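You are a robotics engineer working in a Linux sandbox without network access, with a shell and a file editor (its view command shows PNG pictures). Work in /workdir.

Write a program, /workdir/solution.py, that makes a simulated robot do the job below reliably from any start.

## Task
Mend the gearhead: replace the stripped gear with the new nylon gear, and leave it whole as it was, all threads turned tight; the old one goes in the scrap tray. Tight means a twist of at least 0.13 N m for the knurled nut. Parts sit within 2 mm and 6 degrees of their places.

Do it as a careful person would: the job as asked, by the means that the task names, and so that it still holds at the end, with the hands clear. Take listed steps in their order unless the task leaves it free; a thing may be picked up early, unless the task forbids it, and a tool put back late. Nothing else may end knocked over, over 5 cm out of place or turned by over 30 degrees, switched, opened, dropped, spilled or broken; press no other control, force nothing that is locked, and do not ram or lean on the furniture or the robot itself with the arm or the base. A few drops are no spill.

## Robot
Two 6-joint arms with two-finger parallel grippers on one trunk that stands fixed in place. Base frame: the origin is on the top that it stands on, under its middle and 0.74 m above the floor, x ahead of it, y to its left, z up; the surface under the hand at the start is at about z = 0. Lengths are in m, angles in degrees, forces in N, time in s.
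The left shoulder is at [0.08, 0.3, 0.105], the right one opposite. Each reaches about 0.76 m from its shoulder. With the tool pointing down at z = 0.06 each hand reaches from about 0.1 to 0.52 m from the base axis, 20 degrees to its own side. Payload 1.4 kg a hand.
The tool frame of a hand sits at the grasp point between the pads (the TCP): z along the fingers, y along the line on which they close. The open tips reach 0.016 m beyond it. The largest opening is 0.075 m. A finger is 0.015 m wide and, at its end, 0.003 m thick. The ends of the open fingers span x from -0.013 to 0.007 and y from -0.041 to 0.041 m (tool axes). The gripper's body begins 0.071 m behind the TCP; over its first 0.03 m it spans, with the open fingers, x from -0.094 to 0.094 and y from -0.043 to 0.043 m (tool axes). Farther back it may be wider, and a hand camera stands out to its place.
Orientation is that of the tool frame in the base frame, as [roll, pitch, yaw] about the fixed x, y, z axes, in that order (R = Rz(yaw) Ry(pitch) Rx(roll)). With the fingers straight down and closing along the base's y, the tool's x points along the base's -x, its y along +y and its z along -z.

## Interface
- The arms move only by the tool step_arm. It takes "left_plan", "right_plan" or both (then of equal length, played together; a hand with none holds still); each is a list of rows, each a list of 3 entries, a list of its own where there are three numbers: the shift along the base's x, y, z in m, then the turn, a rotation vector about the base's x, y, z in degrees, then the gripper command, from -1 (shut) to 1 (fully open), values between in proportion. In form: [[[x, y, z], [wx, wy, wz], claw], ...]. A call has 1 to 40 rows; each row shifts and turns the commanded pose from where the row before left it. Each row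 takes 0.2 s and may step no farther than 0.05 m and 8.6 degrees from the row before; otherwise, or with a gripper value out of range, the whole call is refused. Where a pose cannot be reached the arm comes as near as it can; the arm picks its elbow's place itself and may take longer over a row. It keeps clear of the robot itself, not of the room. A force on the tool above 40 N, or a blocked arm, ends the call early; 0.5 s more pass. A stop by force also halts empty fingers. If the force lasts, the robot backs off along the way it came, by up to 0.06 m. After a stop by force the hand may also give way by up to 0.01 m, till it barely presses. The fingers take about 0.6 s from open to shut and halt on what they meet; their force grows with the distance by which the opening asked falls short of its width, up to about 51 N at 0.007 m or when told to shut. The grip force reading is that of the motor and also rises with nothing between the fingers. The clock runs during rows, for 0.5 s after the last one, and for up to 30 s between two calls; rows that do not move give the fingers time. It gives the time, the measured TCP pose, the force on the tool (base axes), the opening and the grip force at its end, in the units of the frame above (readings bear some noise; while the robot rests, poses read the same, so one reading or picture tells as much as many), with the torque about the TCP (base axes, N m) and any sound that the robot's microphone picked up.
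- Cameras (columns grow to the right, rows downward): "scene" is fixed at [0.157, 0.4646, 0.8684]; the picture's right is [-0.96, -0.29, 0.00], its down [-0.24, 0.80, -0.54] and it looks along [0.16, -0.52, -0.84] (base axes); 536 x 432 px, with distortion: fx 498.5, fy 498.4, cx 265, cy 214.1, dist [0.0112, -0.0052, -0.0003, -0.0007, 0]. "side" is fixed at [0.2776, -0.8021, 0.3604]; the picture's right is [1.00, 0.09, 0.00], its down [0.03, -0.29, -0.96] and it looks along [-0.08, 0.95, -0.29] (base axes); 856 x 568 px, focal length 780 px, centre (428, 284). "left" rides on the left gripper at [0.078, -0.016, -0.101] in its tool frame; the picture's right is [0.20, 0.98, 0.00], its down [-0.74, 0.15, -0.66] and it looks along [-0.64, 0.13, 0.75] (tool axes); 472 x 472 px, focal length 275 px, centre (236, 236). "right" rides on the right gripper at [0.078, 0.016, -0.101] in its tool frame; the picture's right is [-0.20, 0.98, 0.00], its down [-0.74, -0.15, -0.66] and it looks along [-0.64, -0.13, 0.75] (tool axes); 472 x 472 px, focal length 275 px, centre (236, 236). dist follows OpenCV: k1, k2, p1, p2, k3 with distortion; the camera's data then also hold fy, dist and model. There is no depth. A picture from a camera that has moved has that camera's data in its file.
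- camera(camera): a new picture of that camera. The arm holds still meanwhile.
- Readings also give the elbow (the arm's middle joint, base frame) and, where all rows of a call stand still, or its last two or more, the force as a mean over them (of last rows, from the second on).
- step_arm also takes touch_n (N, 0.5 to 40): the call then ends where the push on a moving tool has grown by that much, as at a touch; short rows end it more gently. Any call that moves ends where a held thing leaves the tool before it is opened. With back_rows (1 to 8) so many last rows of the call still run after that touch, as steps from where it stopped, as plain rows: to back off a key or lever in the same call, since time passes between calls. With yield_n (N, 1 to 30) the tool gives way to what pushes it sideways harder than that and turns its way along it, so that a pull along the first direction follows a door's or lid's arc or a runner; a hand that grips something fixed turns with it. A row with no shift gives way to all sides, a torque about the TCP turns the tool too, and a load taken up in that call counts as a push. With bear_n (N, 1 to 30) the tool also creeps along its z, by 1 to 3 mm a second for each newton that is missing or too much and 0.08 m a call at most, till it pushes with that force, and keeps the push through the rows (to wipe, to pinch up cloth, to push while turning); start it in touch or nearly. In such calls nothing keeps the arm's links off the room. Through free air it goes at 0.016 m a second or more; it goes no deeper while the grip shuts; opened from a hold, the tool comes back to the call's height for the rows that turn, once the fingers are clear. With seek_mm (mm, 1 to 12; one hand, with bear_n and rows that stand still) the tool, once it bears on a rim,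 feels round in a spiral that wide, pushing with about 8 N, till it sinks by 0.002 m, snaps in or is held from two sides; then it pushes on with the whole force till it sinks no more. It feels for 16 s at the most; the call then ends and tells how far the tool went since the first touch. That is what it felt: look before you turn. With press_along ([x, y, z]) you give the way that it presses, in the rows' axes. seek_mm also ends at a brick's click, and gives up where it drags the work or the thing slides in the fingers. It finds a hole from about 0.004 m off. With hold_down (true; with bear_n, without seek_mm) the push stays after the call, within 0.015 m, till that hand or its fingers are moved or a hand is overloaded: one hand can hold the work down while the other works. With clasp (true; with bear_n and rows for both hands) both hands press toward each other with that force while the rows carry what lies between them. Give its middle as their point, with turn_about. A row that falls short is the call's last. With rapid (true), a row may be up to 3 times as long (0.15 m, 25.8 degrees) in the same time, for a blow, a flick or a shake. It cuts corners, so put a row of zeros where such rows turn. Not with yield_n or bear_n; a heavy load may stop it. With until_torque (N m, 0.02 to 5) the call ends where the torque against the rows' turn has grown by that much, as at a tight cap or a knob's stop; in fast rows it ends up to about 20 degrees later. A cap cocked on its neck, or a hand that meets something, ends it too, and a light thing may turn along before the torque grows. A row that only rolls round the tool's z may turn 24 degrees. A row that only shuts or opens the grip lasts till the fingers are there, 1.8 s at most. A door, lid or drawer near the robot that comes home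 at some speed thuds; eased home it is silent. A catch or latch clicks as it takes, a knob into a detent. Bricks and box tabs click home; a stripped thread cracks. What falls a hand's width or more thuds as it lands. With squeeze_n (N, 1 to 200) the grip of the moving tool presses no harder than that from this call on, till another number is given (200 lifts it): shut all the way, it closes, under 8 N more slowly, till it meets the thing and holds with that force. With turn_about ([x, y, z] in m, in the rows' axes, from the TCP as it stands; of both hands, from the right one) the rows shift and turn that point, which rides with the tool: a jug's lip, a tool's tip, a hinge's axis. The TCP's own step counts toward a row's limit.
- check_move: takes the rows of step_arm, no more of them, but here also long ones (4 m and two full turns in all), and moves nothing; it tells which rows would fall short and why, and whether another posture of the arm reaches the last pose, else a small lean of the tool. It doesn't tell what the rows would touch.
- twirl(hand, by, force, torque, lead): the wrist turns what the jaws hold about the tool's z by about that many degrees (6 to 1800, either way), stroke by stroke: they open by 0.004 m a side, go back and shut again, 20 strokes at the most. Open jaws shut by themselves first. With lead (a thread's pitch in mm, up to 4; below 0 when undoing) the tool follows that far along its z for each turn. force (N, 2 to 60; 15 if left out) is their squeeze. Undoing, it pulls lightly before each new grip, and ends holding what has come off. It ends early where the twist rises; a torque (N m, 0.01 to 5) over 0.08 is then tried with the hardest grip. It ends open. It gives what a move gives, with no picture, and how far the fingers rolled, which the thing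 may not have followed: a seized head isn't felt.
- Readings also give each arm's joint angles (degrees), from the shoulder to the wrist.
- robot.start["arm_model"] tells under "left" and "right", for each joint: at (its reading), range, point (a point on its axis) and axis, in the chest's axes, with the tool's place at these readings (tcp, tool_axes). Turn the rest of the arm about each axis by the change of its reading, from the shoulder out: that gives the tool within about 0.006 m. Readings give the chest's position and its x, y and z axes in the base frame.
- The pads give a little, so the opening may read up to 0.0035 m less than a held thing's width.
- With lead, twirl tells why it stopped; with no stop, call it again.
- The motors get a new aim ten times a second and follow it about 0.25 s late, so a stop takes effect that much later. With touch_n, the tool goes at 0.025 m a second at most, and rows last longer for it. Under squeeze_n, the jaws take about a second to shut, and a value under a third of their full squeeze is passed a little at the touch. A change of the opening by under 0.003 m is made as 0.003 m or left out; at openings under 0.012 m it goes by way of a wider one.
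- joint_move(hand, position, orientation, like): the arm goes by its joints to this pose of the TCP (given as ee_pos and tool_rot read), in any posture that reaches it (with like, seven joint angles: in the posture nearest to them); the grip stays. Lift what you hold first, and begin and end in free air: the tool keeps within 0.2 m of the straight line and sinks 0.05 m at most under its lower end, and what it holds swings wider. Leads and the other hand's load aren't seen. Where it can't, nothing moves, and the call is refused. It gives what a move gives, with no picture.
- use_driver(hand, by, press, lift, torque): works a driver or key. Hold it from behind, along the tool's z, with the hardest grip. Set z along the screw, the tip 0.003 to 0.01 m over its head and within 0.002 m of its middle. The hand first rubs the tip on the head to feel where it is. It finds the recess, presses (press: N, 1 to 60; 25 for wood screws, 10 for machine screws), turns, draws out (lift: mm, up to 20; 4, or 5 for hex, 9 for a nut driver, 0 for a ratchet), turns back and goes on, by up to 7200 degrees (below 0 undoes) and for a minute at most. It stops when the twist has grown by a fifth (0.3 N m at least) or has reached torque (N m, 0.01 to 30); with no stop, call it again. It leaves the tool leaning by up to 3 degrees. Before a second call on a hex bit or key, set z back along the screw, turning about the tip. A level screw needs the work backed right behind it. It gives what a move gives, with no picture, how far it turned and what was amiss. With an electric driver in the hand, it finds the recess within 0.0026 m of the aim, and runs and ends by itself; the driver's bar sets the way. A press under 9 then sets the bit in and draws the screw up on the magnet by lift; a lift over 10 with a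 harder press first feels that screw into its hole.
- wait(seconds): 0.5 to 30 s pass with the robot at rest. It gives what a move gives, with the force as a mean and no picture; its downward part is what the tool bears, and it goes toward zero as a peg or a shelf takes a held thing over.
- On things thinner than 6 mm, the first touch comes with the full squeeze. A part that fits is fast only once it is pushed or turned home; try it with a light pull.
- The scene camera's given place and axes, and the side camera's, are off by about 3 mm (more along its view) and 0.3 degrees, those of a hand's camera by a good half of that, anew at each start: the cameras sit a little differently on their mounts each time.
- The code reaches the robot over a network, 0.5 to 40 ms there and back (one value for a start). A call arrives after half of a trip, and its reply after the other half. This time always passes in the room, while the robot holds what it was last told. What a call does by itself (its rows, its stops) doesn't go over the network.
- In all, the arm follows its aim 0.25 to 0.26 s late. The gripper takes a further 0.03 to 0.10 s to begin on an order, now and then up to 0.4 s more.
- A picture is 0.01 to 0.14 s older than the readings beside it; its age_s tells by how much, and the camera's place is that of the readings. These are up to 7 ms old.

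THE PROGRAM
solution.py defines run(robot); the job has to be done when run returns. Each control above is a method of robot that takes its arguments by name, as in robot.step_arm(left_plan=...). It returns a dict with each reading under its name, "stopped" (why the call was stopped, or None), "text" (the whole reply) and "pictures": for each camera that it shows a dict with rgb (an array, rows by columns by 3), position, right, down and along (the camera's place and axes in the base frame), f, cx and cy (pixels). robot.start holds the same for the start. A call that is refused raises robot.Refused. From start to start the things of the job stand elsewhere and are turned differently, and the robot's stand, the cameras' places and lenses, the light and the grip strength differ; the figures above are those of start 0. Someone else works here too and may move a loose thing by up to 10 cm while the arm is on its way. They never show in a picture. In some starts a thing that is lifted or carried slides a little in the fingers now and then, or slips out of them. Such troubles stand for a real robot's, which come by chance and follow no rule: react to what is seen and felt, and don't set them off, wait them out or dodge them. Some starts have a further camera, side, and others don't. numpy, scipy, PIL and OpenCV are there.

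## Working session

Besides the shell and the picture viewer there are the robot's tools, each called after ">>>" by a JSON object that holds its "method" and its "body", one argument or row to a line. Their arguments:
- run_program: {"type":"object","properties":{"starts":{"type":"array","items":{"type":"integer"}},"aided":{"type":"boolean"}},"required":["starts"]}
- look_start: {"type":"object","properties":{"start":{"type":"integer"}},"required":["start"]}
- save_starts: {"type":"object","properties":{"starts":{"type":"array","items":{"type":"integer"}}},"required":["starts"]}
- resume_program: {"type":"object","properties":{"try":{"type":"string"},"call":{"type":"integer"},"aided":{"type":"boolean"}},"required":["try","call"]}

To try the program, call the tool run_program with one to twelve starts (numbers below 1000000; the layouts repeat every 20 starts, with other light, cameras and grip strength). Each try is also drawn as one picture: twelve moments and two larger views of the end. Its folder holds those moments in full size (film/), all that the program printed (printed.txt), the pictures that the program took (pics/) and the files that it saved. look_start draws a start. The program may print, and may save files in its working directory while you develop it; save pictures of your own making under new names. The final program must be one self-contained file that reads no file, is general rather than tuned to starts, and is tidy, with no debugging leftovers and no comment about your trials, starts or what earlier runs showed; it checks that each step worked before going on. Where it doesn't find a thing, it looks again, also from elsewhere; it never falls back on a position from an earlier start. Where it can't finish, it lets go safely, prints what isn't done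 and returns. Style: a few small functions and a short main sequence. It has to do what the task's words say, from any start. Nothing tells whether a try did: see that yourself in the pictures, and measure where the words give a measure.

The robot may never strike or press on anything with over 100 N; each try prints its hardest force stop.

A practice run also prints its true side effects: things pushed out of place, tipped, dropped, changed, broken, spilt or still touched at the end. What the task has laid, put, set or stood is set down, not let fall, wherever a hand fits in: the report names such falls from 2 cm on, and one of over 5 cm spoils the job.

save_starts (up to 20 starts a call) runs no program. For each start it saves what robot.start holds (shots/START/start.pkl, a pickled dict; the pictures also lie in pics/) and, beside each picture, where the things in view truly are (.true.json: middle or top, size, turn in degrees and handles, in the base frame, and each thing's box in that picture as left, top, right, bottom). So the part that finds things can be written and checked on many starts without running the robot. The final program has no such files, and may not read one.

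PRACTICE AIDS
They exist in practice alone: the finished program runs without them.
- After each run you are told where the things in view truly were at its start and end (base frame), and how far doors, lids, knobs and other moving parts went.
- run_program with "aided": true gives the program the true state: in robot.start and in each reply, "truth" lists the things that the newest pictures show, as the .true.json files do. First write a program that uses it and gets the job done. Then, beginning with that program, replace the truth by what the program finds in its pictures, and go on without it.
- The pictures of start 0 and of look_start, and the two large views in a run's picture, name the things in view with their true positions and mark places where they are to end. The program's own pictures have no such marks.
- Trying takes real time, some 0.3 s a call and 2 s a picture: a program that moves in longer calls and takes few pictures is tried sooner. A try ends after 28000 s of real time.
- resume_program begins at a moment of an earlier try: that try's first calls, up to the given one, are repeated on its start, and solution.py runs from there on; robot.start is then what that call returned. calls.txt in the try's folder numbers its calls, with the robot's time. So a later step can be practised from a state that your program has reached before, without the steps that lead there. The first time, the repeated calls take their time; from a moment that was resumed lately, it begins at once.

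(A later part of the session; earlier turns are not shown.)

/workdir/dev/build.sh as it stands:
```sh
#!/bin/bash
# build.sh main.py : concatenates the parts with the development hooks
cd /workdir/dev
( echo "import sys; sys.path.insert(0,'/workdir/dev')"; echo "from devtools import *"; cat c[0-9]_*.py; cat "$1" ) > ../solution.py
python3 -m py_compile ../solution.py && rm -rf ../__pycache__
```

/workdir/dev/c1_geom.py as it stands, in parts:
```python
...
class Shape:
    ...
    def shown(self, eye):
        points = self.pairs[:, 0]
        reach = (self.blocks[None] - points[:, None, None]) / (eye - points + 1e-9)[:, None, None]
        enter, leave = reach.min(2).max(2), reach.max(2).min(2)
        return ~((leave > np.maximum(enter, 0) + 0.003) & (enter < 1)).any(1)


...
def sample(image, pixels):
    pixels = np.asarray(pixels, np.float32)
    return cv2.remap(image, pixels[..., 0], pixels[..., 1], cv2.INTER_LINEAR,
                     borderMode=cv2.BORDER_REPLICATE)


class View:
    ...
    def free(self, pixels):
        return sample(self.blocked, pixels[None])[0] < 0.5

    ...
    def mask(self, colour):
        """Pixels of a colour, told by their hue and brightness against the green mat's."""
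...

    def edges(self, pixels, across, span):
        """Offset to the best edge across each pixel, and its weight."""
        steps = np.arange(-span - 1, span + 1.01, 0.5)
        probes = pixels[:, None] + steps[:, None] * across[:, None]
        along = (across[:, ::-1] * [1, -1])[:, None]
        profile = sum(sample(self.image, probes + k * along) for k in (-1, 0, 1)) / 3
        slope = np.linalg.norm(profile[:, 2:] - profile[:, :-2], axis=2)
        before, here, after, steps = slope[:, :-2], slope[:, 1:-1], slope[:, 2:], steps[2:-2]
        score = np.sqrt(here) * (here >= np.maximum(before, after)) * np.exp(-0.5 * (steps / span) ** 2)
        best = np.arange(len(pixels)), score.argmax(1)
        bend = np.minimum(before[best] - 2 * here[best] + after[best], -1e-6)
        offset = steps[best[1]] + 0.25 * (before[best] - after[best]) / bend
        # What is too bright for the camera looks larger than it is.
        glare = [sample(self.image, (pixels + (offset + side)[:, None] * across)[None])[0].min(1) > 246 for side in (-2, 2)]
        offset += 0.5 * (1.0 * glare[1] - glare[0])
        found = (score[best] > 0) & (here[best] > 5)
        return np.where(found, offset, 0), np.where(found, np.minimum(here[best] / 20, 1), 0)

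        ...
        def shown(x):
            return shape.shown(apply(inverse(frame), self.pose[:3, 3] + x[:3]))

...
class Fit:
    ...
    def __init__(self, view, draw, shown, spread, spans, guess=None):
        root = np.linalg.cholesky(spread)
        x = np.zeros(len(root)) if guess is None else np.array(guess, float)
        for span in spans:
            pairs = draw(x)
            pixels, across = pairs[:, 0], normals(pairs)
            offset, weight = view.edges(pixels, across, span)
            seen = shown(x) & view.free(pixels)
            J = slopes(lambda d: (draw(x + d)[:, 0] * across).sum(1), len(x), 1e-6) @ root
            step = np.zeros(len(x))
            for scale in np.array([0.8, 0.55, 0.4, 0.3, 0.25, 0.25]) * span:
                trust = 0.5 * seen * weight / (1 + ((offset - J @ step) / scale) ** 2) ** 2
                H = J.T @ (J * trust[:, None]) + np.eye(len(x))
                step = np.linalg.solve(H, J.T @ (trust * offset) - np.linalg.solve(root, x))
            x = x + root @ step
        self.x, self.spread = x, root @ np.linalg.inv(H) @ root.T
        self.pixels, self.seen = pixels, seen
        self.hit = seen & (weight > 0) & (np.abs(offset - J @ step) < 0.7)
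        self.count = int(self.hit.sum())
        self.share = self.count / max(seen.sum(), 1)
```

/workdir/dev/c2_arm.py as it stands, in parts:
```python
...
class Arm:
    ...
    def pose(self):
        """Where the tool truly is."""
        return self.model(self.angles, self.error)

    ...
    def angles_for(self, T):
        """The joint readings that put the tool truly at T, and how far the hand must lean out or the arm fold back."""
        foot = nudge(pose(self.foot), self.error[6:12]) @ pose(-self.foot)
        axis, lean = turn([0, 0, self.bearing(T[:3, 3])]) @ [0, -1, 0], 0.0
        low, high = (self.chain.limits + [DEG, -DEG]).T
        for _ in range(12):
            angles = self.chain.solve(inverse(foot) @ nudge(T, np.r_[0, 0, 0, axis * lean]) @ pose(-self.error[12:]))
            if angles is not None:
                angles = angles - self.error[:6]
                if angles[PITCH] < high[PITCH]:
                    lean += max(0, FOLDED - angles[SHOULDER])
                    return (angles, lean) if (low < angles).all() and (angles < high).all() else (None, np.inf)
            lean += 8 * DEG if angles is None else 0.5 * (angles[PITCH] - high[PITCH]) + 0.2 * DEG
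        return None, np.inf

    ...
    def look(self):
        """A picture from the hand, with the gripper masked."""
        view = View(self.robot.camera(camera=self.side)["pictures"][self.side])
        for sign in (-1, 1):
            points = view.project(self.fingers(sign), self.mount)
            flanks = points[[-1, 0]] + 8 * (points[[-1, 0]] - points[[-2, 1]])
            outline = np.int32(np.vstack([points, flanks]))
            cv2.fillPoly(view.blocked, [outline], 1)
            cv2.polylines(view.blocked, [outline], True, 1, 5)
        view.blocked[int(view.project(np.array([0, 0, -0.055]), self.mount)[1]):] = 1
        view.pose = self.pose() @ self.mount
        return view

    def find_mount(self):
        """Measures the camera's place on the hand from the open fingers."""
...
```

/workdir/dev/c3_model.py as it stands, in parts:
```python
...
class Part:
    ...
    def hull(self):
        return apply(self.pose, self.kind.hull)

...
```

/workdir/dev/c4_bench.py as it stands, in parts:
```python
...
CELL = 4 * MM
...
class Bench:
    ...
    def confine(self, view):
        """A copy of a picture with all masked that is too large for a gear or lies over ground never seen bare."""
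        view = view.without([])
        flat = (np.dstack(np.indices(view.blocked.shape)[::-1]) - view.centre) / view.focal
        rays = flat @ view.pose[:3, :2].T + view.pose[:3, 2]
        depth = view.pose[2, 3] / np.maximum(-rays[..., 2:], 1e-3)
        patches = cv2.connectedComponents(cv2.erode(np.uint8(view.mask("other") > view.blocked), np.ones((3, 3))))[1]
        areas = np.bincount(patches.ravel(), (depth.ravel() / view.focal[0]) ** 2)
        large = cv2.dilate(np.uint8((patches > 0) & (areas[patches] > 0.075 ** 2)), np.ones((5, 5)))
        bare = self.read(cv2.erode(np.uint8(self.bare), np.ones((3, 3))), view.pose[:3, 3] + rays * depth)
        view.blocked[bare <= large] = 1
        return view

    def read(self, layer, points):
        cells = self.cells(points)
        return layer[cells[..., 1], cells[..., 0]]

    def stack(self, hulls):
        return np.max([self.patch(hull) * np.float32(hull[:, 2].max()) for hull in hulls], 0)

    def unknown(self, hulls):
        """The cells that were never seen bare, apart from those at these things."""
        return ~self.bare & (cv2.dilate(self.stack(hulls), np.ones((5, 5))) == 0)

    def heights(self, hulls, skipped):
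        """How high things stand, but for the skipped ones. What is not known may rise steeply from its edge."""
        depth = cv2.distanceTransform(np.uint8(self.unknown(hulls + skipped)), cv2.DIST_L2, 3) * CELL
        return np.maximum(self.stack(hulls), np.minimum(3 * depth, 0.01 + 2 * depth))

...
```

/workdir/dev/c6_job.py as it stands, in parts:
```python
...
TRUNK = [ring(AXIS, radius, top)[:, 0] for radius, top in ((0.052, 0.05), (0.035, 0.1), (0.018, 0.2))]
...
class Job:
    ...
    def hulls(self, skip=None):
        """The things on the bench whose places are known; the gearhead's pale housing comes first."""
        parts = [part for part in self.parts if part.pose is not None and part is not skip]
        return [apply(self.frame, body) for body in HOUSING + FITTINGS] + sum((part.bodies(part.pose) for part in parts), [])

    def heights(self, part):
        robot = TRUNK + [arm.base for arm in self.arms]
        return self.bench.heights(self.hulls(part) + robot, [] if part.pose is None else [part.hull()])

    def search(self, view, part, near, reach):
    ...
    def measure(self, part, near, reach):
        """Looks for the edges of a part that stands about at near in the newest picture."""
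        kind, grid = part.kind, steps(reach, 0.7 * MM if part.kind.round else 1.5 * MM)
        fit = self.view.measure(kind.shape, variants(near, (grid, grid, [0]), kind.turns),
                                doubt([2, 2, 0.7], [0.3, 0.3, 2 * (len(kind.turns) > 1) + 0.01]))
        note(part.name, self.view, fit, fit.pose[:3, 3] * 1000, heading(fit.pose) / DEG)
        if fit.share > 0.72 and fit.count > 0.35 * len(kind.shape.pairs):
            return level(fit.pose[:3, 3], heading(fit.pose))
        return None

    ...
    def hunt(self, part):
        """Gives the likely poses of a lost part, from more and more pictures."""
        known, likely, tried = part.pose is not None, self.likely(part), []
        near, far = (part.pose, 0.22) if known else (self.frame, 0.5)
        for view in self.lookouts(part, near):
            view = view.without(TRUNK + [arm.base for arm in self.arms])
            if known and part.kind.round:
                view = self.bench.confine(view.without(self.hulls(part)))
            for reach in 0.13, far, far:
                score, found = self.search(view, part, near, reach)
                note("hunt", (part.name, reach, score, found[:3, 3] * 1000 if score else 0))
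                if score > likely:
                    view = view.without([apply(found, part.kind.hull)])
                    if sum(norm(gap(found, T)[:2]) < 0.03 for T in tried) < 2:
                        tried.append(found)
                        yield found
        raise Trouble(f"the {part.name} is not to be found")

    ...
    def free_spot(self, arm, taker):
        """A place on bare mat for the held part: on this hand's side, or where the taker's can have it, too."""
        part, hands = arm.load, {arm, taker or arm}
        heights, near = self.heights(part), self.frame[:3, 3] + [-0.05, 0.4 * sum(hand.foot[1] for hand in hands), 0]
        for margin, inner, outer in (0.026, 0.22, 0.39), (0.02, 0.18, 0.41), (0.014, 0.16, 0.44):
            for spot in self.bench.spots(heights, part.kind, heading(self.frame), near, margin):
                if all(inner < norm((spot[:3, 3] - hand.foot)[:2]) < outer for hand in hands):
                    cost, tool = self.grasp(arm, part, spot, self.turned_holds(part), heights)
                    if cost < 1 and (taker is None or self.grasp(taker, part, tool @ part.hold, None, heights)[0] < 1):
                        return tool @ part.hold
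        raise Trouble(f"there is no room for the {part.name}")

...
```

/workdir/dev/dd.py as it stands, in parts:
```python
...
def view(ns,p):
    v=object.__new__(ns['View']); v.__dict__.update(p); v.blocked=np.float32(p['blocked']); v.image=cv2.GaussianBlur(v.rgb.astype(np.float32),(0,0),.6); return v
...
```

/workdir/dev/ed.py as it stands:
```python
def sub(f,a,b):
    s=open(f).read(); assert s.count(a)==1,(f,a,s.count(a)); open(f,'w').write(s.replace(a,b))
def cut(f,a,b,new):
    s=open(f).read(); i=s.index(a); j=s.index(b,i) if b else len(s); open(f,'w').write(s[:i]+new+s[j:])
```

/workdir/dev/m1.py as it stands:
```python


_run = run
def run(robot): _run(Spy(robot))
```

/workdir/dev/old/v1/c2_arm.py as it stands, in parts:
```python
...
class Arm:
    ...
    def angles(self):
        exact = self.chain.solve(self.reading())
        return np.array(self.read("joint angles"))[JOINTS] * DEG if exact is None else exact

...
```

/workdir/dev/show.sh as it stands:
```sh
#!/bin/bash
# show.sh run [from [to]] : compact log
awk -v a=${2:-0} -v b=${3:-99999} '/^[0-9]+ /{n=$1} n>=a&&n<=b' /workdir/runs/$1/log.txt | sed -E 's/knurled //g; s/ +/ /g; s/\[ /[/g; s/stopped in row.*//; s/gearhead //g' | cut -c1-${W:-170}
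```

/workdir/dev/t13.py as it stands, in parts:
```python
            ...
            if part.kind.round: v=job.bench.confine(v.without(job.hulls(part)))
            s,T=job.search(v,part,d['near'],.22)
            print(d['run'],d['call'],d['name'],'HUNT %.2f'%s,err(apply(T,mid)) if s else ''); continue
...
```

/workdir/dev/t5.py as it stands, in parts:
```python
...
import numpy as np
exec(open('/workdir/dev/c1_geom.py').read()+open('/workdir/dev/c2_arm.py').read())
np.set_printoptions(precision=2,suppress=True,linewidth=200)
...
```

View /workdir/runs/023_start135/fits/435_lies.jpg

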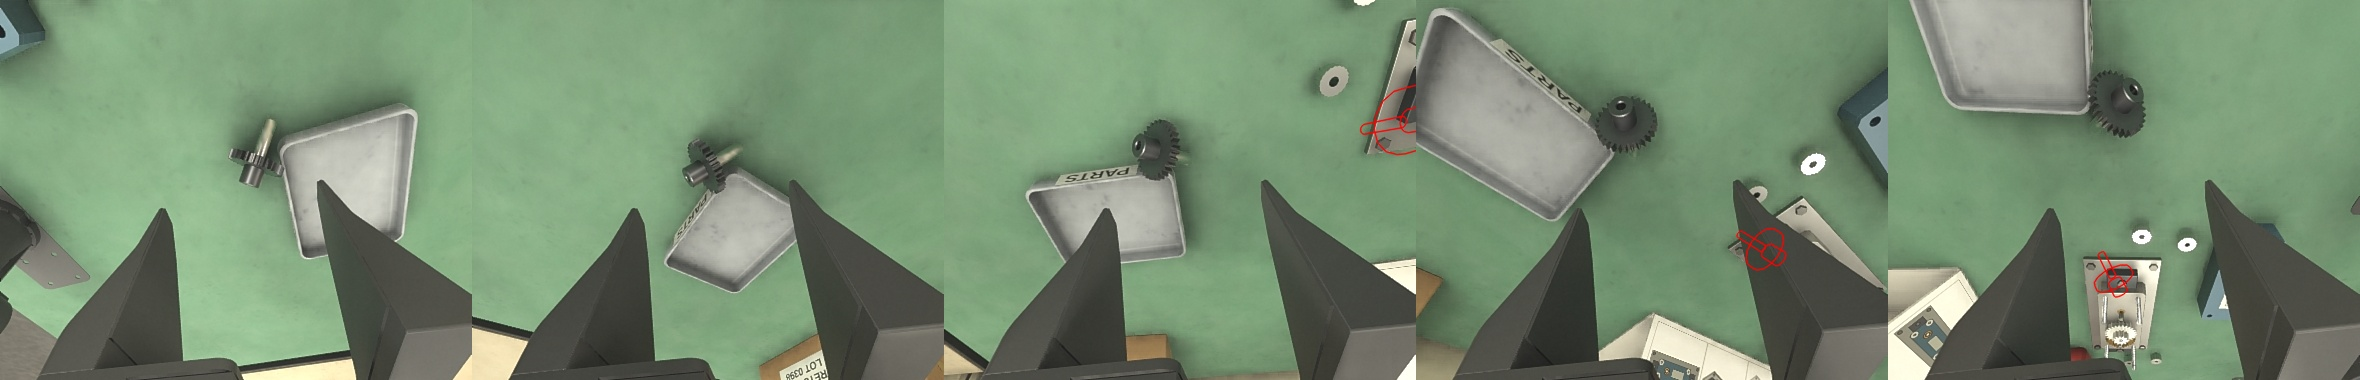

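```bash
cd /workdir/dev && python3 - <<'E'
from ed import *
cut('c4_bench.py','''        patches = cv2.connectedComponents''','''        return view

    def read''','''        bare = self.read(cv2.erode(np.uint8(self.bare), np.ones((3, 3))), view.pose[:3, 3] + rays * depth)
        large = np.zeros_like(bare)
        for tone in "pale", "dark":
            patches = cv2.erode(np.uint8(view.mask(tone) > view.blocked), np.ones((3, 3)))
            for outline in cv2.findContours(patches, cv2.RETR_EXTERNAL, cv2.CHAIN_APPROX_NONE)[0]:
                scale = np.median(depth[outline[..., 1], outline[..., 0]]) / view.focal[0]
                if cv2.contourArea(outline) * scale ** 2 > 0.065 ** 2:
                    cv2.fillPoly(large, [outline], 1)
        view.blocked[bare <= cv2.dilate(large, np.ones((5, 5)))] = 1
''')
# glare
sub('c1_geom.py','''    def edges(self, pixels, across, span):''','''    def glare(self, pixels, across):
        """Whether the picture is too bright for the camera before and behind each pixel."""
        return sample(self.image, [pixels - 2 * across, pixels + 2 * across]).min(2) > 246

    def edges(self, pixels, across, span):''')
sub('c1_geom.py','''        glare = [sample(self.image, (pixels + (offset + side)[:, None] * across)[None])[0].min(1) > 246 for side in (-2, 2)]
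''','''        glare = self.glare(pixels + offset[:, None] * across, across)
''')
sub('c1_geom.py','''            seen = shown(x) & view.free(pixels)
''','''            seen = shown(x) & view.free(pixels) & ~view.glare(pixels, across).all(0)
''')
sub('c6_job.py','''        if fit.share > 0.72 and fit.count''','''        if fit.share > (0.6 if kind.teeth else 0.72) and fit.count''')
sub('c6_job.py','''(part.pose, 0.22) if known''','''(part.pose, 0.3) if known''')
# joint limits
sub('c2_arm.py','''                    return (angles, lean) if (low < angles).all() and (angles < high).all() else (None, np.inf)
''','''                    return angles.clip(low, high), lean if (low < angles).all() and (angles < high).all() else np.inf
''')
# berth
sub('c4_bench.py','''    def heights(self, hulls, skipped):
        """How high things stand, but for the skipped ones. What is not known may rise steeply from its edge."""
        depth = cv2.distanceTransform(np.uint8(self.unknown(hulls + skipped)), cv2.DIST_L2, 3) * CELL
''','''    def heights(self, hulls, skipped, berth=0.0):
        """How high things stand, but for the skipped ones.

        What is not known may rise steeply from its edge, and like a wall from its sides, for as far as berth.
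        """
        depth = cv2.distanceTransform(np.uint8(self.unknown(hulls + skipped)), cv2.DIST_L2, 3) * CELL
        depth = np.minimum(cv2.dilate(depth, np.ones((2 * int(berth / CELL) + 1, 1))), 8 * depth)
''')
sub('c6_job.py','''    def heights(self, part):
        robot = TRUNK + [arm.base for arm in self.arms]
        return self.bench.heights(self.hulls(part) + robot, [] if part.pose is None else [part.hull()])
''','''    def heights(self, part, berth=0.0):
        robot = TRUNK + [arm.base for arm in self.arms]
        return self.bench.heights(self.hulls(part) + robot, [] if part.pose is None else [part.hull()], berth)
''')
sub('c6_job.py','''        heights, near = self.heights(part), self.frame[:3, 3] + [-0.05, 0.4 * sum(hand.foot[1] for hand in hands), 0]
        for margin, inner, outer in (0.026, 0.22, 0.39), (0.02, 0.18, 0.41), (0.014, 0.16, 0.44):
''','''        near = self.frame[:3, 3] + [-0.05, 0.4 * sum(hand.foot[1] for hand in hands), 0]
        for margin, inner, outer, berth in (0.026, 0.22, 0.39, 0.1), (0.02, 0.18, 0.41, 0.1), (0.014, 0.16, 0.44, 0):
            heights = self.heights(part, berth)
''')
sub('t13.py',"d['near'],.22","d['near'],.3")
E
bash build.sh m1.py && (python3 t13.py 023 gear 9 > /tmp/a.txt 2>&1 & python3 t13.py 022 gear  > /tmp/b.txt 2>&1; python3 t13.py 02 nut 4 >> /tmp/b.txt 2>&1; wait); cat /tmp/a.txt /tmp/b.txt | cut -c4-150
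```

```text
_start130 275 output gear centre err 60/90 | old 0.28 err 1/90 t90 | new 0.28 err 1/90 t90 [258.  -5.  46.]
_start130 287 output gear centre err 46/90 | old 0.30 err 6/90 t60 | new 0.30 err 6/90 t60 [259.  -4.  30.]
_start130 322 output gear centre err 25/45 | old 0.50 err 2/45 t45 | new 0.50 err 2/45 t44 [ 269. -131.    5.]
_start130 489 output gear centre err 59/63 | old 0.44 err 4/63 t65 | new 0.44 err 4/63 t65 [240. -52.  10.]
_start130 501 output gear centre err 26/63 | old 0.47 err 6/63 t53 | new 0.47 err 6/63 t54 [242. -53.   9.]
_start132 273 output gear centre err 45/0 | old 0.34 err 17/0 t71 | new 0.34 err 17/0 t71 [ 351. -132.   19.]
_start132 308 output gear centre err 25/45 | old 0.52 err 2/45 t45 | new 0.52 err 2/45 t45 [ 342. -181.    5.]
_start133 365 stripped gear centre err 12/0 | old 0.68 err 9/0 t0 | new 0.68 err 9/0 t0 [ 84. -79.   0.]
_start133 387 stripped gear centre err 12/0 | old 0.68 err 10/0 t0 | new 0.68 err 10/0 t0 [ 85. -80.   0.]
_start133 470 output gear centre err 29/0 | old 0.63 err 12/0 t0 | new 0.63 err 12/0 t0 [ 260. -391.    0.]
_start133 494 output gear centre err 39/45 | old 0.50 err 12/45 t45 | new 0.50 err 12/45 t45 [ 263. -389.    5.]
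_start134 276 output gear centre err 51/0 | old 0.43 err 4/0 t14 | new 0.43 err 4/0 t14 [ 273. -156.   23.]
_start135 406 output gear centre err 222/120 | old 0.00 err 361/120 t45 | new 0.00 err 361/120 t45 [342.  43.   8.]
_start135 408 output gear HUNT 0.51 err 312/120
_start135 409 output gear HUNT 0.38 err 51/120
_start135 411 output gear HUNT 0.02 err 346/120
_start135 413 output gear HUNT 0.00 
_start135 415 output gear HUNT 0.74 err 98/120
_start135 418 output gear HUNT 0.19 err 20/120
_start135 421 output gear HUNT 0.00 err 448/120
_start135 423 output gear HUNT 0.47 err 29/120
_start137 273 output gear centre err 50/127 | old 0.51 err 11/127 t125 | new 0.51 err 11/127 t125 [ 293. -204.   31.]
_start137 285 output gear centre err 22/127 | old 0.43 err 12/127 t125 | new 0.43 err 12/127 t125 [ 294. -204.   31.]
_start137 316 output gear centre err 33/45 | old 0.59 err 9/45 t45 | new 0.59 err 9/45 t45 [ 300. -313.    5.]
_start137 389 stripped gear centre err 13/0 | old 0.73 err 8/0 t0 | new 0.73 err 8/0 t0 [233.   3.  -0.]
_start137 426 stripped gear centre err 10/0 | old 0.72 err 8/0 t0 | new 0.72 err 8/0 t0 [246.  46.  -0.]
_start137 462 stripped gear centre err 10/0 | old 0.73 err 8/0 t0 | new 0.73 err 8/0 t0 [246.  46.   0.]
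_start137 496 stripped gear centre err 11/0 | old 0.72 err 8/0 t0 | new 0.72 err 8/0 t0 [245.  48.   0.]
_start137 533 stripped gear centre err 12/0 | old 0.72 err 8/0 t0 | new 0.72 err 8/0 t0 [243.  48.   0.]
_start137 569 stripped gear centre err 11/0 | old 0.72 err 8/0 t0 | new 0.72 err 8/0 t0 [245.  47.   0.]
_start139 345 new gear centre err 55/97 | old 0.00 err 61/97 t152 | new 0.00 err 61/97 t152 [309. -29.  45.]
_start139 347 new gear HUNT 0.68 err 57/97
_start139 359 new gear centre err 62/97 | old 0.00 err 20/97 t110 | new 0.00 err 20/97 t110 [ 308. -104.   49.]
_start139 360 new gear HUNT 0.56 err 212/97
_start139 362 new gear HUNT 0.00 
_start139 364 new gear HUNT 0.44 err 289/97
_start139 366 new gear HUNT 0.00 
_start139 369 new gear HUNT 0.00 
_start139 372 new gear HUNT 0.00 
_start140 293 stripped gear centre err 39/11 | old 0.83 err 4/11 t7 | new 0.83 err 4/11 t7 [261. -74.   2.]
_start140 307 stripped gear centre err 12/11 | old 0.75 err 3/11 t10 | new 0.75 err 3/11 t10 [263. -75.   3.]
_start140 384 new gear centre err 11/0 | old 0.62 err 5/0 t0 | new 0.62 err 5/0 t0 [ 254. -236.    0.]
_start140 417 new gear centre err 9/0 | old 0.80 err 4/0 t0 | new 0.80 err 4/0 t0 [ 287. -319.    0.]
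_start140 452 new gear centre err 9/0 | old 0.79 err 3/0 t0 | new 0.79 err 3/0 t0 [ 285. -321.    0.]
_start140 488 new gear centre err 9/0 | old 0.80 err 4/0 t0 | new 0.80 err 4/0 t0 [ 284. -319.    0.]
_start140 524 new gear centre err 8/0 | old 0.80 err 3/0 t0 | new 0.80 err 3/0 t0 [ 284. -320.    0.]
_start140 611 output gear centre err 65/90 | old 0.19 err 10/90 t115 | new 0.19 err 10/90 t115 [ 329. -126.   49.]
_start140 623 output gear centre err 47/90 | old 0.20 err 5/90 t89 | new 0.20 err 5/90 t89 [ 329. -126.   44.]
_start111 365 output gear centre err 26/0 | old 0.67 err 1/0 t0 | new 0.67 err 1/0 t0 [ 346. -264.    0.]
_start111 412 output gear centre err 123/120 | old 0.34 err 2/120 t119 | new 0.34 err 2/120 t119 [ 365. -155.   29.]
_start111 424 output gear centre err 18/120 | old 0.37 err 2/120 t119 | new 0.37 err 2/120 t119 [ 365. -155.   29.]
_start111 449 output gear centre err 45/120 | old 0.43 err 2/120 t119 | new 0.43 err 2/120 t119 [ 349. -164.   29.]
_start111 461 output gear centre err 17/120 | old 0.38 err 2/120 t119 | new 0.38 err 2/120 t119 [ 349. -165.   29.]
_start111 493 output gear centre err 28/45 | old 0.55 err 3/45 t44 | new 0.55 err 2/45 t45 [ 353. -282.    5.]
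_start111 524 output gear centre err 26/0 | old 0.67 err 1/0 t0 | new 0.67 err 1/0 t0 [ 351. -265.    0.]
_start114 376 output gear centre err 27/0 | old 0.69 err 8/0 t0 | new 0.69 err 7/0 t0 [ 357. -207.    0.]
_start116 552 output gear centre err 49/45 | old 0.44 err 6/45 t41 | new 0.44 err 6/45 t41 [ 278. -127.   26.]
_start117 380 output gear centre err 119/120 | old 0.17 err 181/120 t81 | new 0.26 err 11/120 t115 [ 257. -223.   25.]
_start117 392 output gear centre err 161/120 | old 0.23 err 288/120 t115 | new -22.80 err 189/120 t0 [ 386. -354.   71.]
_start117 404 output gear centre err 282/120 | old 0.70 err 287/120 t25 | new -22.83 err 280/120 t1 [ 447. -442.   22.]
_start117 427 output gear centre err 296/120 | old 0.58 err 309/120 t27 | new -0.14 err 292/120 t120 [ 468. -452.   29.]
_start117 450 output gear centre err 320/120 | old 0.50 err 336/120 t121 | new 0.35 err 502/120 t120 [ 739. -312.   29.]
_start117 471 output gear centre err 324/120 | old 0.32 err 384/120 t102 | new 0.04 err 387/120 t119 [ 650. -290.   29.]
_start117 481 output gear centre err 382/120 | old 0.95 err 558/120 t45 | new -0.06 err 391/120 t44 [ 631. -302.    6.]
_start117 483 output gear HUNT 0.01 err 423/120
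_start117 495 output gear centre err 348/120 | old 0.34 err 387/120 t100 | new 0.31 err 545/120 t120 [ 786. -297.   29.]
_start117 505 output gear centre err 384/120 | old 0.96 err 555/120 t44 | new -0.04 err 388/120 t44 [ 626. -309.    5.]
_start117 506 output gear HUNT 0.75 err 417/120
_start117 516 output gear centre err 392/120 | old 0.46 err 554/120 t119 | new 0.08 err 363/120 t119 [ 614. -294.   29.]
_start117 528 output gear centre err 349/120 | old 0.69 err 476/120 t53 | new -0.07 err 385/120 t44 [ 627. -316.    5.]
_start117 530 output gear HUNT 0.11 err 408/120
_start117 540 output gear centre err 361/120 | old 0.61 err 545/120 t120 | new -0.10 err 384/120 t0 [ 640. -307.    0.]
_start125 301 stripped gear centre err 84/0 | old 0.76 err 1/0 t0 | new 0.76 err 1/0 t0 [245. -75.   0.]
_start105 653 nut centre err 13/90 | old 0.35 err 7/90 t90 | new 0.35 err 7/90 t90 [ 222. -158.    9.]
_start106 78 nut centre err 35/90 | old 0.46 err 7/90 t89 | new 0.46 err 7/90 t89 [ 264. -284.    9.]
_start106 90 nut centre err 10/90 | old 0.45 err 7/90 t89 | new 0.45 err 7/90 t89 [ 264. -284.    9.]
_start107 536 nut centre err 25/39 | old 0.57 err 7/39 t111 | new 0.57 err 7/39 t111 [ 268. -192.   12.]
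_start107 718 nut centre err 63/0 | old 0.00 err 17/0 t129 | new 0.00 err 17/0 t96 [327. -62.  63.]
_start107 720 nut HUNT 0.51 err 112/0
_start106 77 nut centre err 77/90 | old 0.72 err 9/90 t117 | new 0.72 err 6/90 t88 [ 249. -324.   10.]
_start106 89 nut centre err 13/90 | old 0.63 err 6/90 t90 | new 0.63 err 6/90 t90 [ 248. -324.   12.]
_start106 111 nut centre err 10/90 | old 0.61 err 7/90 t91 | new 0.60 err 7/90 t90 [ 251. -338.   11.]
_start106 133 nut centre err 16/90 | old 0.58 err 6/90 t94 | new 0.58 err 6/90 t94 [ 248. -324.   11.]
```

```bash
cd /workdir/dev && python3 - <<'E'
from ed import *
sub('c6_job.py','''        if fit.share > (0.6 if kind.teeth else 0.72) and fit.count''','''        least = 0.5 if part is self.old_gear else 0.6 if kind.teeth else 0.72
        if fit.share > least and fit.count''')
E
bash build.sh m1.py && python3 t13.py 023_start135 gear | cut -c4-150; cd ..;  W=200 bash dev/show.sh 023_start135 338 372 | grep -v "# locate\|# at\|camera"
```

```text
_start135 406 output gear centre err 222/120 | old 0.00 err 361/120 t45 | new 0.00 err 361/120 t45 [342.  43.   8.]
_start135 408 output gear HUNT 0.51 err 312/120
_start135 409 output gear HUNT 0.38 err 51/120
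_start135 411 output gear HUNT 0.02 err 346/120
_start135 413 output gear HUNT 0.00 
_start135 415 output gear HUNT 0.74 err 98/120
_start135 418 output gear HUNT 0.19 err 20/120
_start135 421 output gear HUNT 0.00 err 448/120
_start135 423 output gear HUNT 0.47 err 29/120
_start135 435 output gear centre err 27/120 | old 0.10 err 164/120 t150 | new 0.27 err 2/120 t120 [ 319. -319.   29.]
_start135 447 output gear centre err 166/120 | old 0.01 err 295/120 t67 | new 0.02 err 310/120 t72 [331.  14.  28.]
_start135 449 output gear HUNT 0.02 err 342/120
_start135 452 output gear HUNT 0.18 err 514/120
_start135 455 output gear HUNT 0.94 err 11/120
_start135 457 output gear HUNT 0.68 err 16/120
_start135 460 output gear HUNT 0.24 err 566/120
_start135 462 output gear HUNT 0.15 err 412/120
_start135 465 output gear HUNT 0.47 err 100/120
_start135 468 output gear HUNT 0.13 err 511/120
_start135 470 output gear HUNT 0.08 err 420/120
_start135 473 output gear HUNT 0.04 err 117/120
_start135 475 output gear HUNT 0.00 
_start135 478 output gear HUNT 0.00 err 502/120
_start135 480 output gear HUNT 0.03 err 451/120
_start135 482 output gear HUNT 0.06 err 453/120
_start135 485 output gear HUNT 0.22 err 120/120
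_start135 488 output gear HUNT 0.00 
_start135 490 output gear HUNT 0.02 err 536/120
_start135 492 output gear HUNT 0.00 
338 step r n1 d[1. 0.5 0. ] w[0.5 -0.5 0.1] g33.5 -> t476/1136 [406.5 -7.2 25.8] F [5.8, 4.7, 1.2] Mz -0.05 o34.0 gf0 
 # take [0.92 0.28 -0.46]
339 step r n2 d[0. 0. 0.] w[0. 0. 0.] g0.0 -> t477/1139 [405.7 -6.2 25.5] F [-0.4, -0.41, 0.19] Mz 0.01 o18.9 gf51 
 # hold share 0.97 n 141 [-0.1 -0.1 -0.1 0.3 -3.5 -0.8] [-0.369 -0.088 23.055] [0.289 -0.029]
 # carry [56.12 65.11 71.3 78.39 89.08 89.08 89.08 89.07]
341 step r n8 d[-83.8 -21.7 65.9] w[-0.6 -0.6 43.7] g0.0 -> t479/1145 [324.3 -26.6 90.9] F [2.9, 3.0, 0.1] Mz 0.0 o18.9 gf51 
 truth: new nylon gear [324, -31, 73] t1 y-21
 # hold share 0.95 n 138 [0.6 -0. -0. -0.2 -0.6 0.2] [-0.384 -0.107 23.053] [0.322 -0.042]
343 step r n1 d[-4.2 1.1 -10.4] w[0.3 -0.5 0.6] g0.0 -> t480/1148 [320.3 -26.9 80.3] F [1.7, 2.3, 0.9] Mz -0.01 o18.9 gf51 
 truth: new nylon gear [320, -31, 62] t0 y-20
344 step r n1 d[-0.1 1.2 -2.9] w[-0. -0.2 -0.2] g0.0 -> t481/1150 [319.4 -25.8 79.5] F [-0.2, 0.3, -0.3] Mz 0.02 o18.9 gf51 
 truth: new nylon gear [319, -30, 62] t0 y-20
345 step r n1 d[0.7 0.3 -2.2] w[0.1 -0. -0.3] g0.0 -> t482/1152 [321.7 -25.3 77.8] F [-2.5, -2.0, -1.2] Mz -0.01 o18.9 gf50 
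 truth: new nylon gear [321, -28, 60] t1 y-21
 # hold share 0.96 n 139 [0. -0. -0. 1.5 0.3 -32.9] [-0.353 -0.131 23.008] [0.302 0.032]
 # miss [0.81 1.52 20.44 0.31 -0.45 0.24]
347 step r n1 d[-0.5 -1. -1.1] w[-0.2 0.3 -0.2] g0.0 -> t482/1155 [320.9 -26.1 76.3] F [-2.9, -3.1, -0.5] Mz -0.03 o18.9 gf52 
 truth: new nylon gear [320, -29, 59] t1 y-21
348 step r n1 d[0.2 -0.4 0. ] w[-0.1 0.2 0.1] g0.0 -> t483/1156 [320.6 -25.5 76.7] F [-1.4, -1.9, -1.2] Mz 0.0 o18.9 gf51 
 truth: new nylon gear [320, -29, 59] t0 y-21
349 step r n1 d[-0.2 -1. -0.2] w[-0.1 0.2 0.1] g0.0 -> t484/1158 [320.8 -25.2 76.8] F [0.8, 0.1, 0.6] Mz 0.0 o18.9 gf51 
350 step r n1 d[-0.1 -0.8 -0.3] w[-0.1 0.2 0.1] g0.0 -> t485/1160 [320.3 -26.2 75.8] F [-0.4, 0.6, 0.9] Mz -0.03 o18.9 gf51 
 truth: new nylon gear [319, -29, 58] t0 y-20
 # hold share 0.94 n 136 [0. -0. -0. 0.3 0.7 -0.3] [-0.318 -0.133 22.982] [0.26 0.048]
 # miss [-0.87 0.83 18.52 0.04 0.11 0.43]
352 step r n1 d[0.6 -0.6 0.3] w[-0. -0.1 -0.3] g0.0 -> t486/1163 [320.3 -26.7 75.4] F [0.3, 0.3, 1.2] Mz 0.01 o18.9 gf51 
 truth: new nylon gear [319, -30, 58] t0 y-21
353 step r n1 d[0.7 -0.3 0.7] w[0. -0.1 -0.2] g0.0 -> t486/1165 [320.1 -26.8 75.6] F [-1.4, -0.7, -0.4] Mz 0.03 o18.9 gf51 
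354 step r n1 d[0.6 -0.4 0.5] w[0. -0.1 -0.2] g0.0 -> t487/1167 [321.4 -28.3 76. ] F [-1.1, -0.2, -1.2] Mz -0.02 o18.9 gf51 
 truth: new nylon gear [320, -31, 58] t0 y-21
355 step r n1 d[-0.3 0.7 0.2] w[0. -0.1 0.1] g0.0 -> t488/1169 [321.3 -26.4 76.6] F [2.7, 2.4, 1.3] Mz 0.03 o18.9 gf51 
 truth: new nylon gear [321, -30, 58] t0 y-21
 # hold share 0.94 n 137 [-0.6 0. -0. 0.2 1. -0.2] [-0.268 -0.127 22.939] [0.205 0.06 ]
 # miss [0.6 -0.46 19.36 0.06 0.05 -0.28]
357 step r n1 d[-0.5 0.4 -0.3] w[-0. -0. 0.2] g0.0 -> t489/1173 [321.4 -27.1 76.5] F [-0.1, -0.6, -0.3] Mz -0.03 o18.9 gf51 
 truth: new nylon gear [321, -31, 59] t0 y-21
358 step r n1 d[-0.9 0.6 -0.1] w[0.1 0.1 0.2] g0.0 -> t489/1175 [321.4 -26.7 76.7] F [1.5, 0.3, -0.2] Mz -0.01 o18.9 gf51 
359 step r n1 d[-1. 0.5 -0.3] w[0.1 0.1 0.2] g0.0 -> t490/1176 [320.6 -26.5 76.4] F [1.5, 0.6, 0.4] Mz 0.02 o18.9 gf51 
360 step r n1 d[-0.1 0.6 -0.1] w[0.1 0. 0.1] g0.0 -> t491/1179 [320.1 -25.8 76.3] F [0.9, -0.4, 0.3] Mz 0.02 o18.9 gf51 
 truth: new nylon gear [320, -30, 58] t0 y-21
361 step r n1 d[-0.2 -0.1 -1.5] w[-0. -0. -0.] g0.0 -> t492/1181 [318.3 -26.8 73.6] F [3.0, 2.9, 1.2] Mz 0.06 o18.9 gf51 
 truth: new nylon gear [318, -32, 55] t0 y-21
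362 step r n1 d[1.3 0.7 -1.5] w[0.1 -0.1 -0.1] g0.0 -> t492/1182 [318.7 -26.7 72.8] F [-1.2, -1.3, -0.4] Mz 0.0 o18.9 gf51 
 truth: new nylon gear [319, -31, 55] t0 y-21
363 step r n1 d[1.2 0.5 -1.5] w[0.1 -0.1 -0.1] g0.0 -> t493/1184 [319.9 -26.2 73.6] F [-1.5, -1.0, 0.2] Mz 0.0 o18.9 gf51 
 truth: new nylon gear [320, -30, 56] t0 y-21
364 step r n1 d[0.6 -0. -1.5] w[-0. -0. -0.1] g0.0 -> t494/1186 [321. -26. 72.6] F [-0.4, -1.0, -0.2] Mz -0.02 o18.9 gf51 
 truth: new nylon gear [320, -29, 55] t0 y-21
365 step r n1 d[0.3 -0.4 -1.5] w[-0.1 0.1 -0.1] g0.0 -> t494/1188 [321.1 -25.2 71.6] F [1.7, 1.0, 1.9] Mz 0.02 o18.9 gf51 
 truth: new nylon gear [320, -29, 54] t0 y-21
366 step r n1 d[0.1 -0.7 -1.5] w[-0.1 0.1 -0.1] g0.0 -> t495/1189 [321.2 -26. 71. ] F [0.1, 1.0, 0.8] Mz -0.01 o18.9 gf51 
 truth: new nylon gear [320, -29, 53] t0 y-21
367 step r n1 d[0.2 -0.4 -1.5] w[-0.1 0. -0.1] g0.0 -> t496/1191 [320.9 -25.9 69.7] F [0.9, 0.0, 0.7] Mz 0.01 o18.9 gf52 
 truth: new nylon gear [320, -30, 52] t0 y-21
368 step r n1 d[0.1 -0.2 -3. ] w[-0.1 0. -0.1] g0.0 -> t497/1193 [320.9 -25.9 67.6] F [0.6, -0.5, 1.2] Mz 0.03 o18.9 gf51 
 truth: new nylon gear [320, -29, 50] t0 y-21
369 step r n1 d[0.1 -0.2 -3. ] w[-0.1 0. -0.1] g0.0 -> t497/1194 [321.4 -25.9 63.3] F [0.4, 1.4, 0.8] Mz -0.04 o18.9 gf51 
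 truth: new nylon gear [320, -29, 46] t0 y-21
370 step r n1 d[-0.1 -0.2 -3. ] w[-0. -0.1 0.2] g0.0 -> t498/1196 [320.9 -26.1 60.3] F [0.5, 0.1, 0.8] Mz 0.0 o18.9 gf51 
 truth: new nylon gear [320, -30, 43] t0 y-21
371 step r n1 d[0.1 -0. -3. ] w[0. -0.1 0.2] g0.0 -> t499/1198 [320.9 -25.6 56.9] F [0.2, -0.3, 1.8] Mz 0.03 o18.9 gf51 
 truth: new nylon gear [320, -30, 39] t0 y-21
372 step r n1 d[-0.1 -0.1 -3. ] w[0. -0.1 0.1] g0.0 -> t500/1200 [321. -25.7 56.8] F [1.0, 1.1, 2.9] Mz -0.04 o18.9 gf51 
```

```bash
cd /workdir; ls; ls dev; cat dev/build.sh; cat dev/final.sh; wc -l dev/c*; cat dev/fake.py
```

```text
dev
pics
runs
shots
solution.py
start0
summ.py
S1.pkl
__pycache__
build.sh
c0_head.txt
c1_geom.py
c2_arm.py
c3_model.py
c4_bench.py
c5_nut.py
c6_job.py
c7_main.py
cal1.py
cal2.py
cal3.py
cal4.py
cal5.py
cal6.py
cal7.py
d1.py
data_013_start20.pkl
data_013_start24.pkl
data_013_start26.pkl
data_013_start35.pkl
dd.py
devtools.py
dumplies.py
e1.py
e2.py
e3.py
e4.py
e5.py
e6.py
e7.py
e8.py
ed.py
ev.sh
fake.py
final.sh
fing.pkl
fits.py
grp.pkl
inject.py
kin.py
lay.py
lib0.py
lies_021_start100.pkl
lies_021_start101.pkl
lies_021_start103.pkl
lies_021_start104.pkl
lies_021_start105.pkl
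lies_021_start106.pkl
lies_021_start107.pkl
lies_021_start109.pkl
lies_021_start111.pkl
lies_022_start106.pkl
lies_022_start111.pkl
lies_022_start113.pkl
lies_022_start114.pkl
lies_022_start116.pkl
lies_022_start117.pkl
lies_022_start125.pkl
lies_023_start130.pkl
lies_023_start132.pkl
lies_023_start133.pkl
lies_023_start134.pkl
lies_023_start135.pkl
lies_023_start136.pkl
lies_023_start137.pkl
lies_023_start138.pkl
lies_023_start139.pkl
lies_023_start140.pkl
m1.py
m2.py
m3.py
mkcp.py
off.py
old
p1.py
p2.py
show.sh
slide.py
t1.py
t10.py
t11.py
t12.py
t13.py
t2.py
t3.py
t4.py
t5.py
t6.py
t7.py
t8.py
t9.py
tw.py
tw2.py
tw3.py
vis0.py
weak.py
zoom.py
#!/bin/bash
# build.sh main.py : concatenates the parts with the development hooks
cd /workdir/dev
( echo "import sys; sys.path.insert(0,'/workdir/dev')"; echo "from devtools import *"; cat c[0-9]_*.py; cat "$1" ) > ../solution.py
python3 -m py_compile ../solution.py && rm -rf ../__pycache__
#!/bin/bash
# final.sh : concatenates the parts without the development hooks
cd /workdir/dev
cat c0_head.txt c[1-9]_*.py | grep -v '^ *note(' > ../solution.py
python3 -m py_compile ../solution.py && rm -rf ../__pycache__
     5 dev/c0_head.txt
   362 dev/c1_geom.py
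   287 dev/c2_arm.py
   137 dev/c3_model.py
   174 dev/c4_bench.py
    88 dev/c5_nut.py
   611 dev/c6_job.py
    17 dev/c7_main.py
    61 dev/cal1.py
    60 dev/cal2.py
    16 dev/cal3.py
    20 dev/cal4.py
    82 dev/cal5.py
    28 dev/cal6.py
    22 dev/cal7.py
  1970 total
"""kinematic stand-in: checks row limits and reach for all layouts"""
import sys,os,copy,time; sys.path.insert(0,'/workdir/dev')
import numpy as np,cv2,lay,devtools,off
from scipy.spatial.transform import Rotation as Ro
os.makedirs('/tmp/off',exist_ok=True); os.chdir('/tmp/off')
src=open('/workdir/solution.py').read(); ims=[]
for s in map(int,sys.argv[1:]) if sys.argv[1:] else range(20):
    ns={}; exec(compile(src,'/workdir/solution.py','exec'),ns); st=lay.start(s); J={}
    ns['Spy']=lambda r,*a:r; ns['note']=lambda *a:None
    oi=ns['Job'].__init__
    def ini(self,r): oi(self,r); J['job']=self
    ns['Job'].__init__=ini
    def loc(self,*a): self.fixes+=1; return True
    ns['Arm'].locate=loc; ns['Arm'].find_mount=lambda s:True
    def sight(self,arm):
        arm.fixes+=1; self.taken=np.zeros_like(self.bench.bare); R.pics+=1; self.view=ns['View'](st['pictures']['scene'])
        return True
    ns['Job'].sight=sight; ns['Job'].check_hold=lambda *a:None; ns['Job'].measure=lambda s,p,n,r:n
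    def hunt(self,p):
        n={'new gear':'new nylon gear'}.get(p.name,p.name); T=lay.truth(s); print('HUNT',n,end=' '); yield ns['level']([*T[n]['centre'][:2],0],np.radians(T[n]['yaw']))
    ns['Job'].hunt=hunt; ns['Job'].spot=lambda s,p:True; ns['Arm'].holds=lambda s,k:True
    ns['checkpoint']=lambda *a:None; ns['log']=lambda *a:None
    osv=ns['Job'].survey
    def sv(self):
        osv(self); T=lay.truth(s)
        for p,n in((self.tray,'scrap tray'),(self.new_gear,'new nylon gear')):
            if p.pose is None: p.pose=ns['level']([*T[n]['centre'][:2],0],np.radians(T[n]['yaw']))
    ns['Job'].survey=sv
    def pull(self):
        f=sys._getframe(1); return f.f_code.co_name=='undo' and f.f_locals['self'].turned>2060*np.pi/180
    ns['Arm'].pull=pull
    ot=ns['Wrench'].turn
    def tn(self,r): ot(self,r); return max(0,self.turned-2060*np.pi/180)*.065
    ns['Wrench'].turn=tn
    osd=ns['Job'].set_down; leans=[]
    def sd(self,arm,tool,h=0.):
        leans.append('%s:%s%.0f'%(arm.load.name[:3],arm.side[0],arm.lean(tool)*57.3)); osd(self,arm,tool,h)
    ns['Job'].set_down=sd
    ol=ns['Job'].line_up
    def lu(self,arm,seat):
        leans.append('>%s:%s%.0f'%(arm.load.name[:3],arm.side[0],arm.lean(ns['raised'](seat,arm.load.kind.entry+.003)@np.linalg.inv(arm.load.hold))*57.3)); ol(self,arm,seat)
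    ns['Job'].line_up=lu
    class R:
        start=st; cur=dict(st); t=0; pics=0; lean=0; track=[]
        class Refused(Exception): pass
        def camera(s,camera): return st
        def step_arm(s,rapid=False,**kw):
            for side in('left','right'):
                pl=kw.get(side+'_plan')
                if pl is None: continue
                assert 1<=len(pl)<=40
                p=np.array(R.cur[side+'_ee_pos']); M=Ro.from_euler('xyz',R.cur[side+'_tool_rot'],True)
                for d,w,g in pl:
                    k=3 if rapid else 1
                    assert np.linalg.norm(d)<=.05*k and np.linalg.norm(w)<=8.6*k and -1<=g<=1
                    p=p+d; M=Ro.from_rotvec(w,degrees=True)*M; R.t+=.2; R.track.append(p)
                    R.lean=max(R.lean,np.degrees(np.arccos(min(1,-M.as_matrix()[2,2]))))
                R.t+=.5; R.cur=dict(R.cur); R.cur[side+'_ee_pos']=p.tolist(); R.cur[side+'_tool_rot']=M.as_euler('xyz',True).tolist()
                R.cur['stopped']=None; o=(g+1)*.0375
                if o<.005:
                    f=sys._getframe(1); o=.0175
                    while f:
                        if 'cover' in f.f_code.co_name: o=.057
                        f=f.f_back
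                R.cur[side+'_opening']=o
            return R.cur
    t=time.time(); print(s,end=' '); ns['run'](R()); job=J['job']
    print('sim %.0f pics %d lean %.0f cpu %.1f'%(R.t,R.pics,R.lean,time.time()-t),*leans)
    H=job.bench.heights(job.hulls(),[]); im=cv2.applyColorMap(np.uint8(np.clip(H/.08,0,1)*255),cv2.COLORMAP_VIRIDIS)
    for c in job.bench.cells(np.array(R.track)): im[c[1],c[0]]=(0,0,255)
    im=cv2.resize(im[40:260,20:170].transpose(1,0,2)[::-1,::-1],None,fx=1.7,fy=1.7,interpolation=cv2.INTER_NEAREST); cv2.putText(im,str(s),(5,20),0,.7,(0,0,0),2); ims.append(np.pad(im,((0,4),(0,4),(0,0))))
off.tile(ims,'/workdir/pics/z1.png')
```

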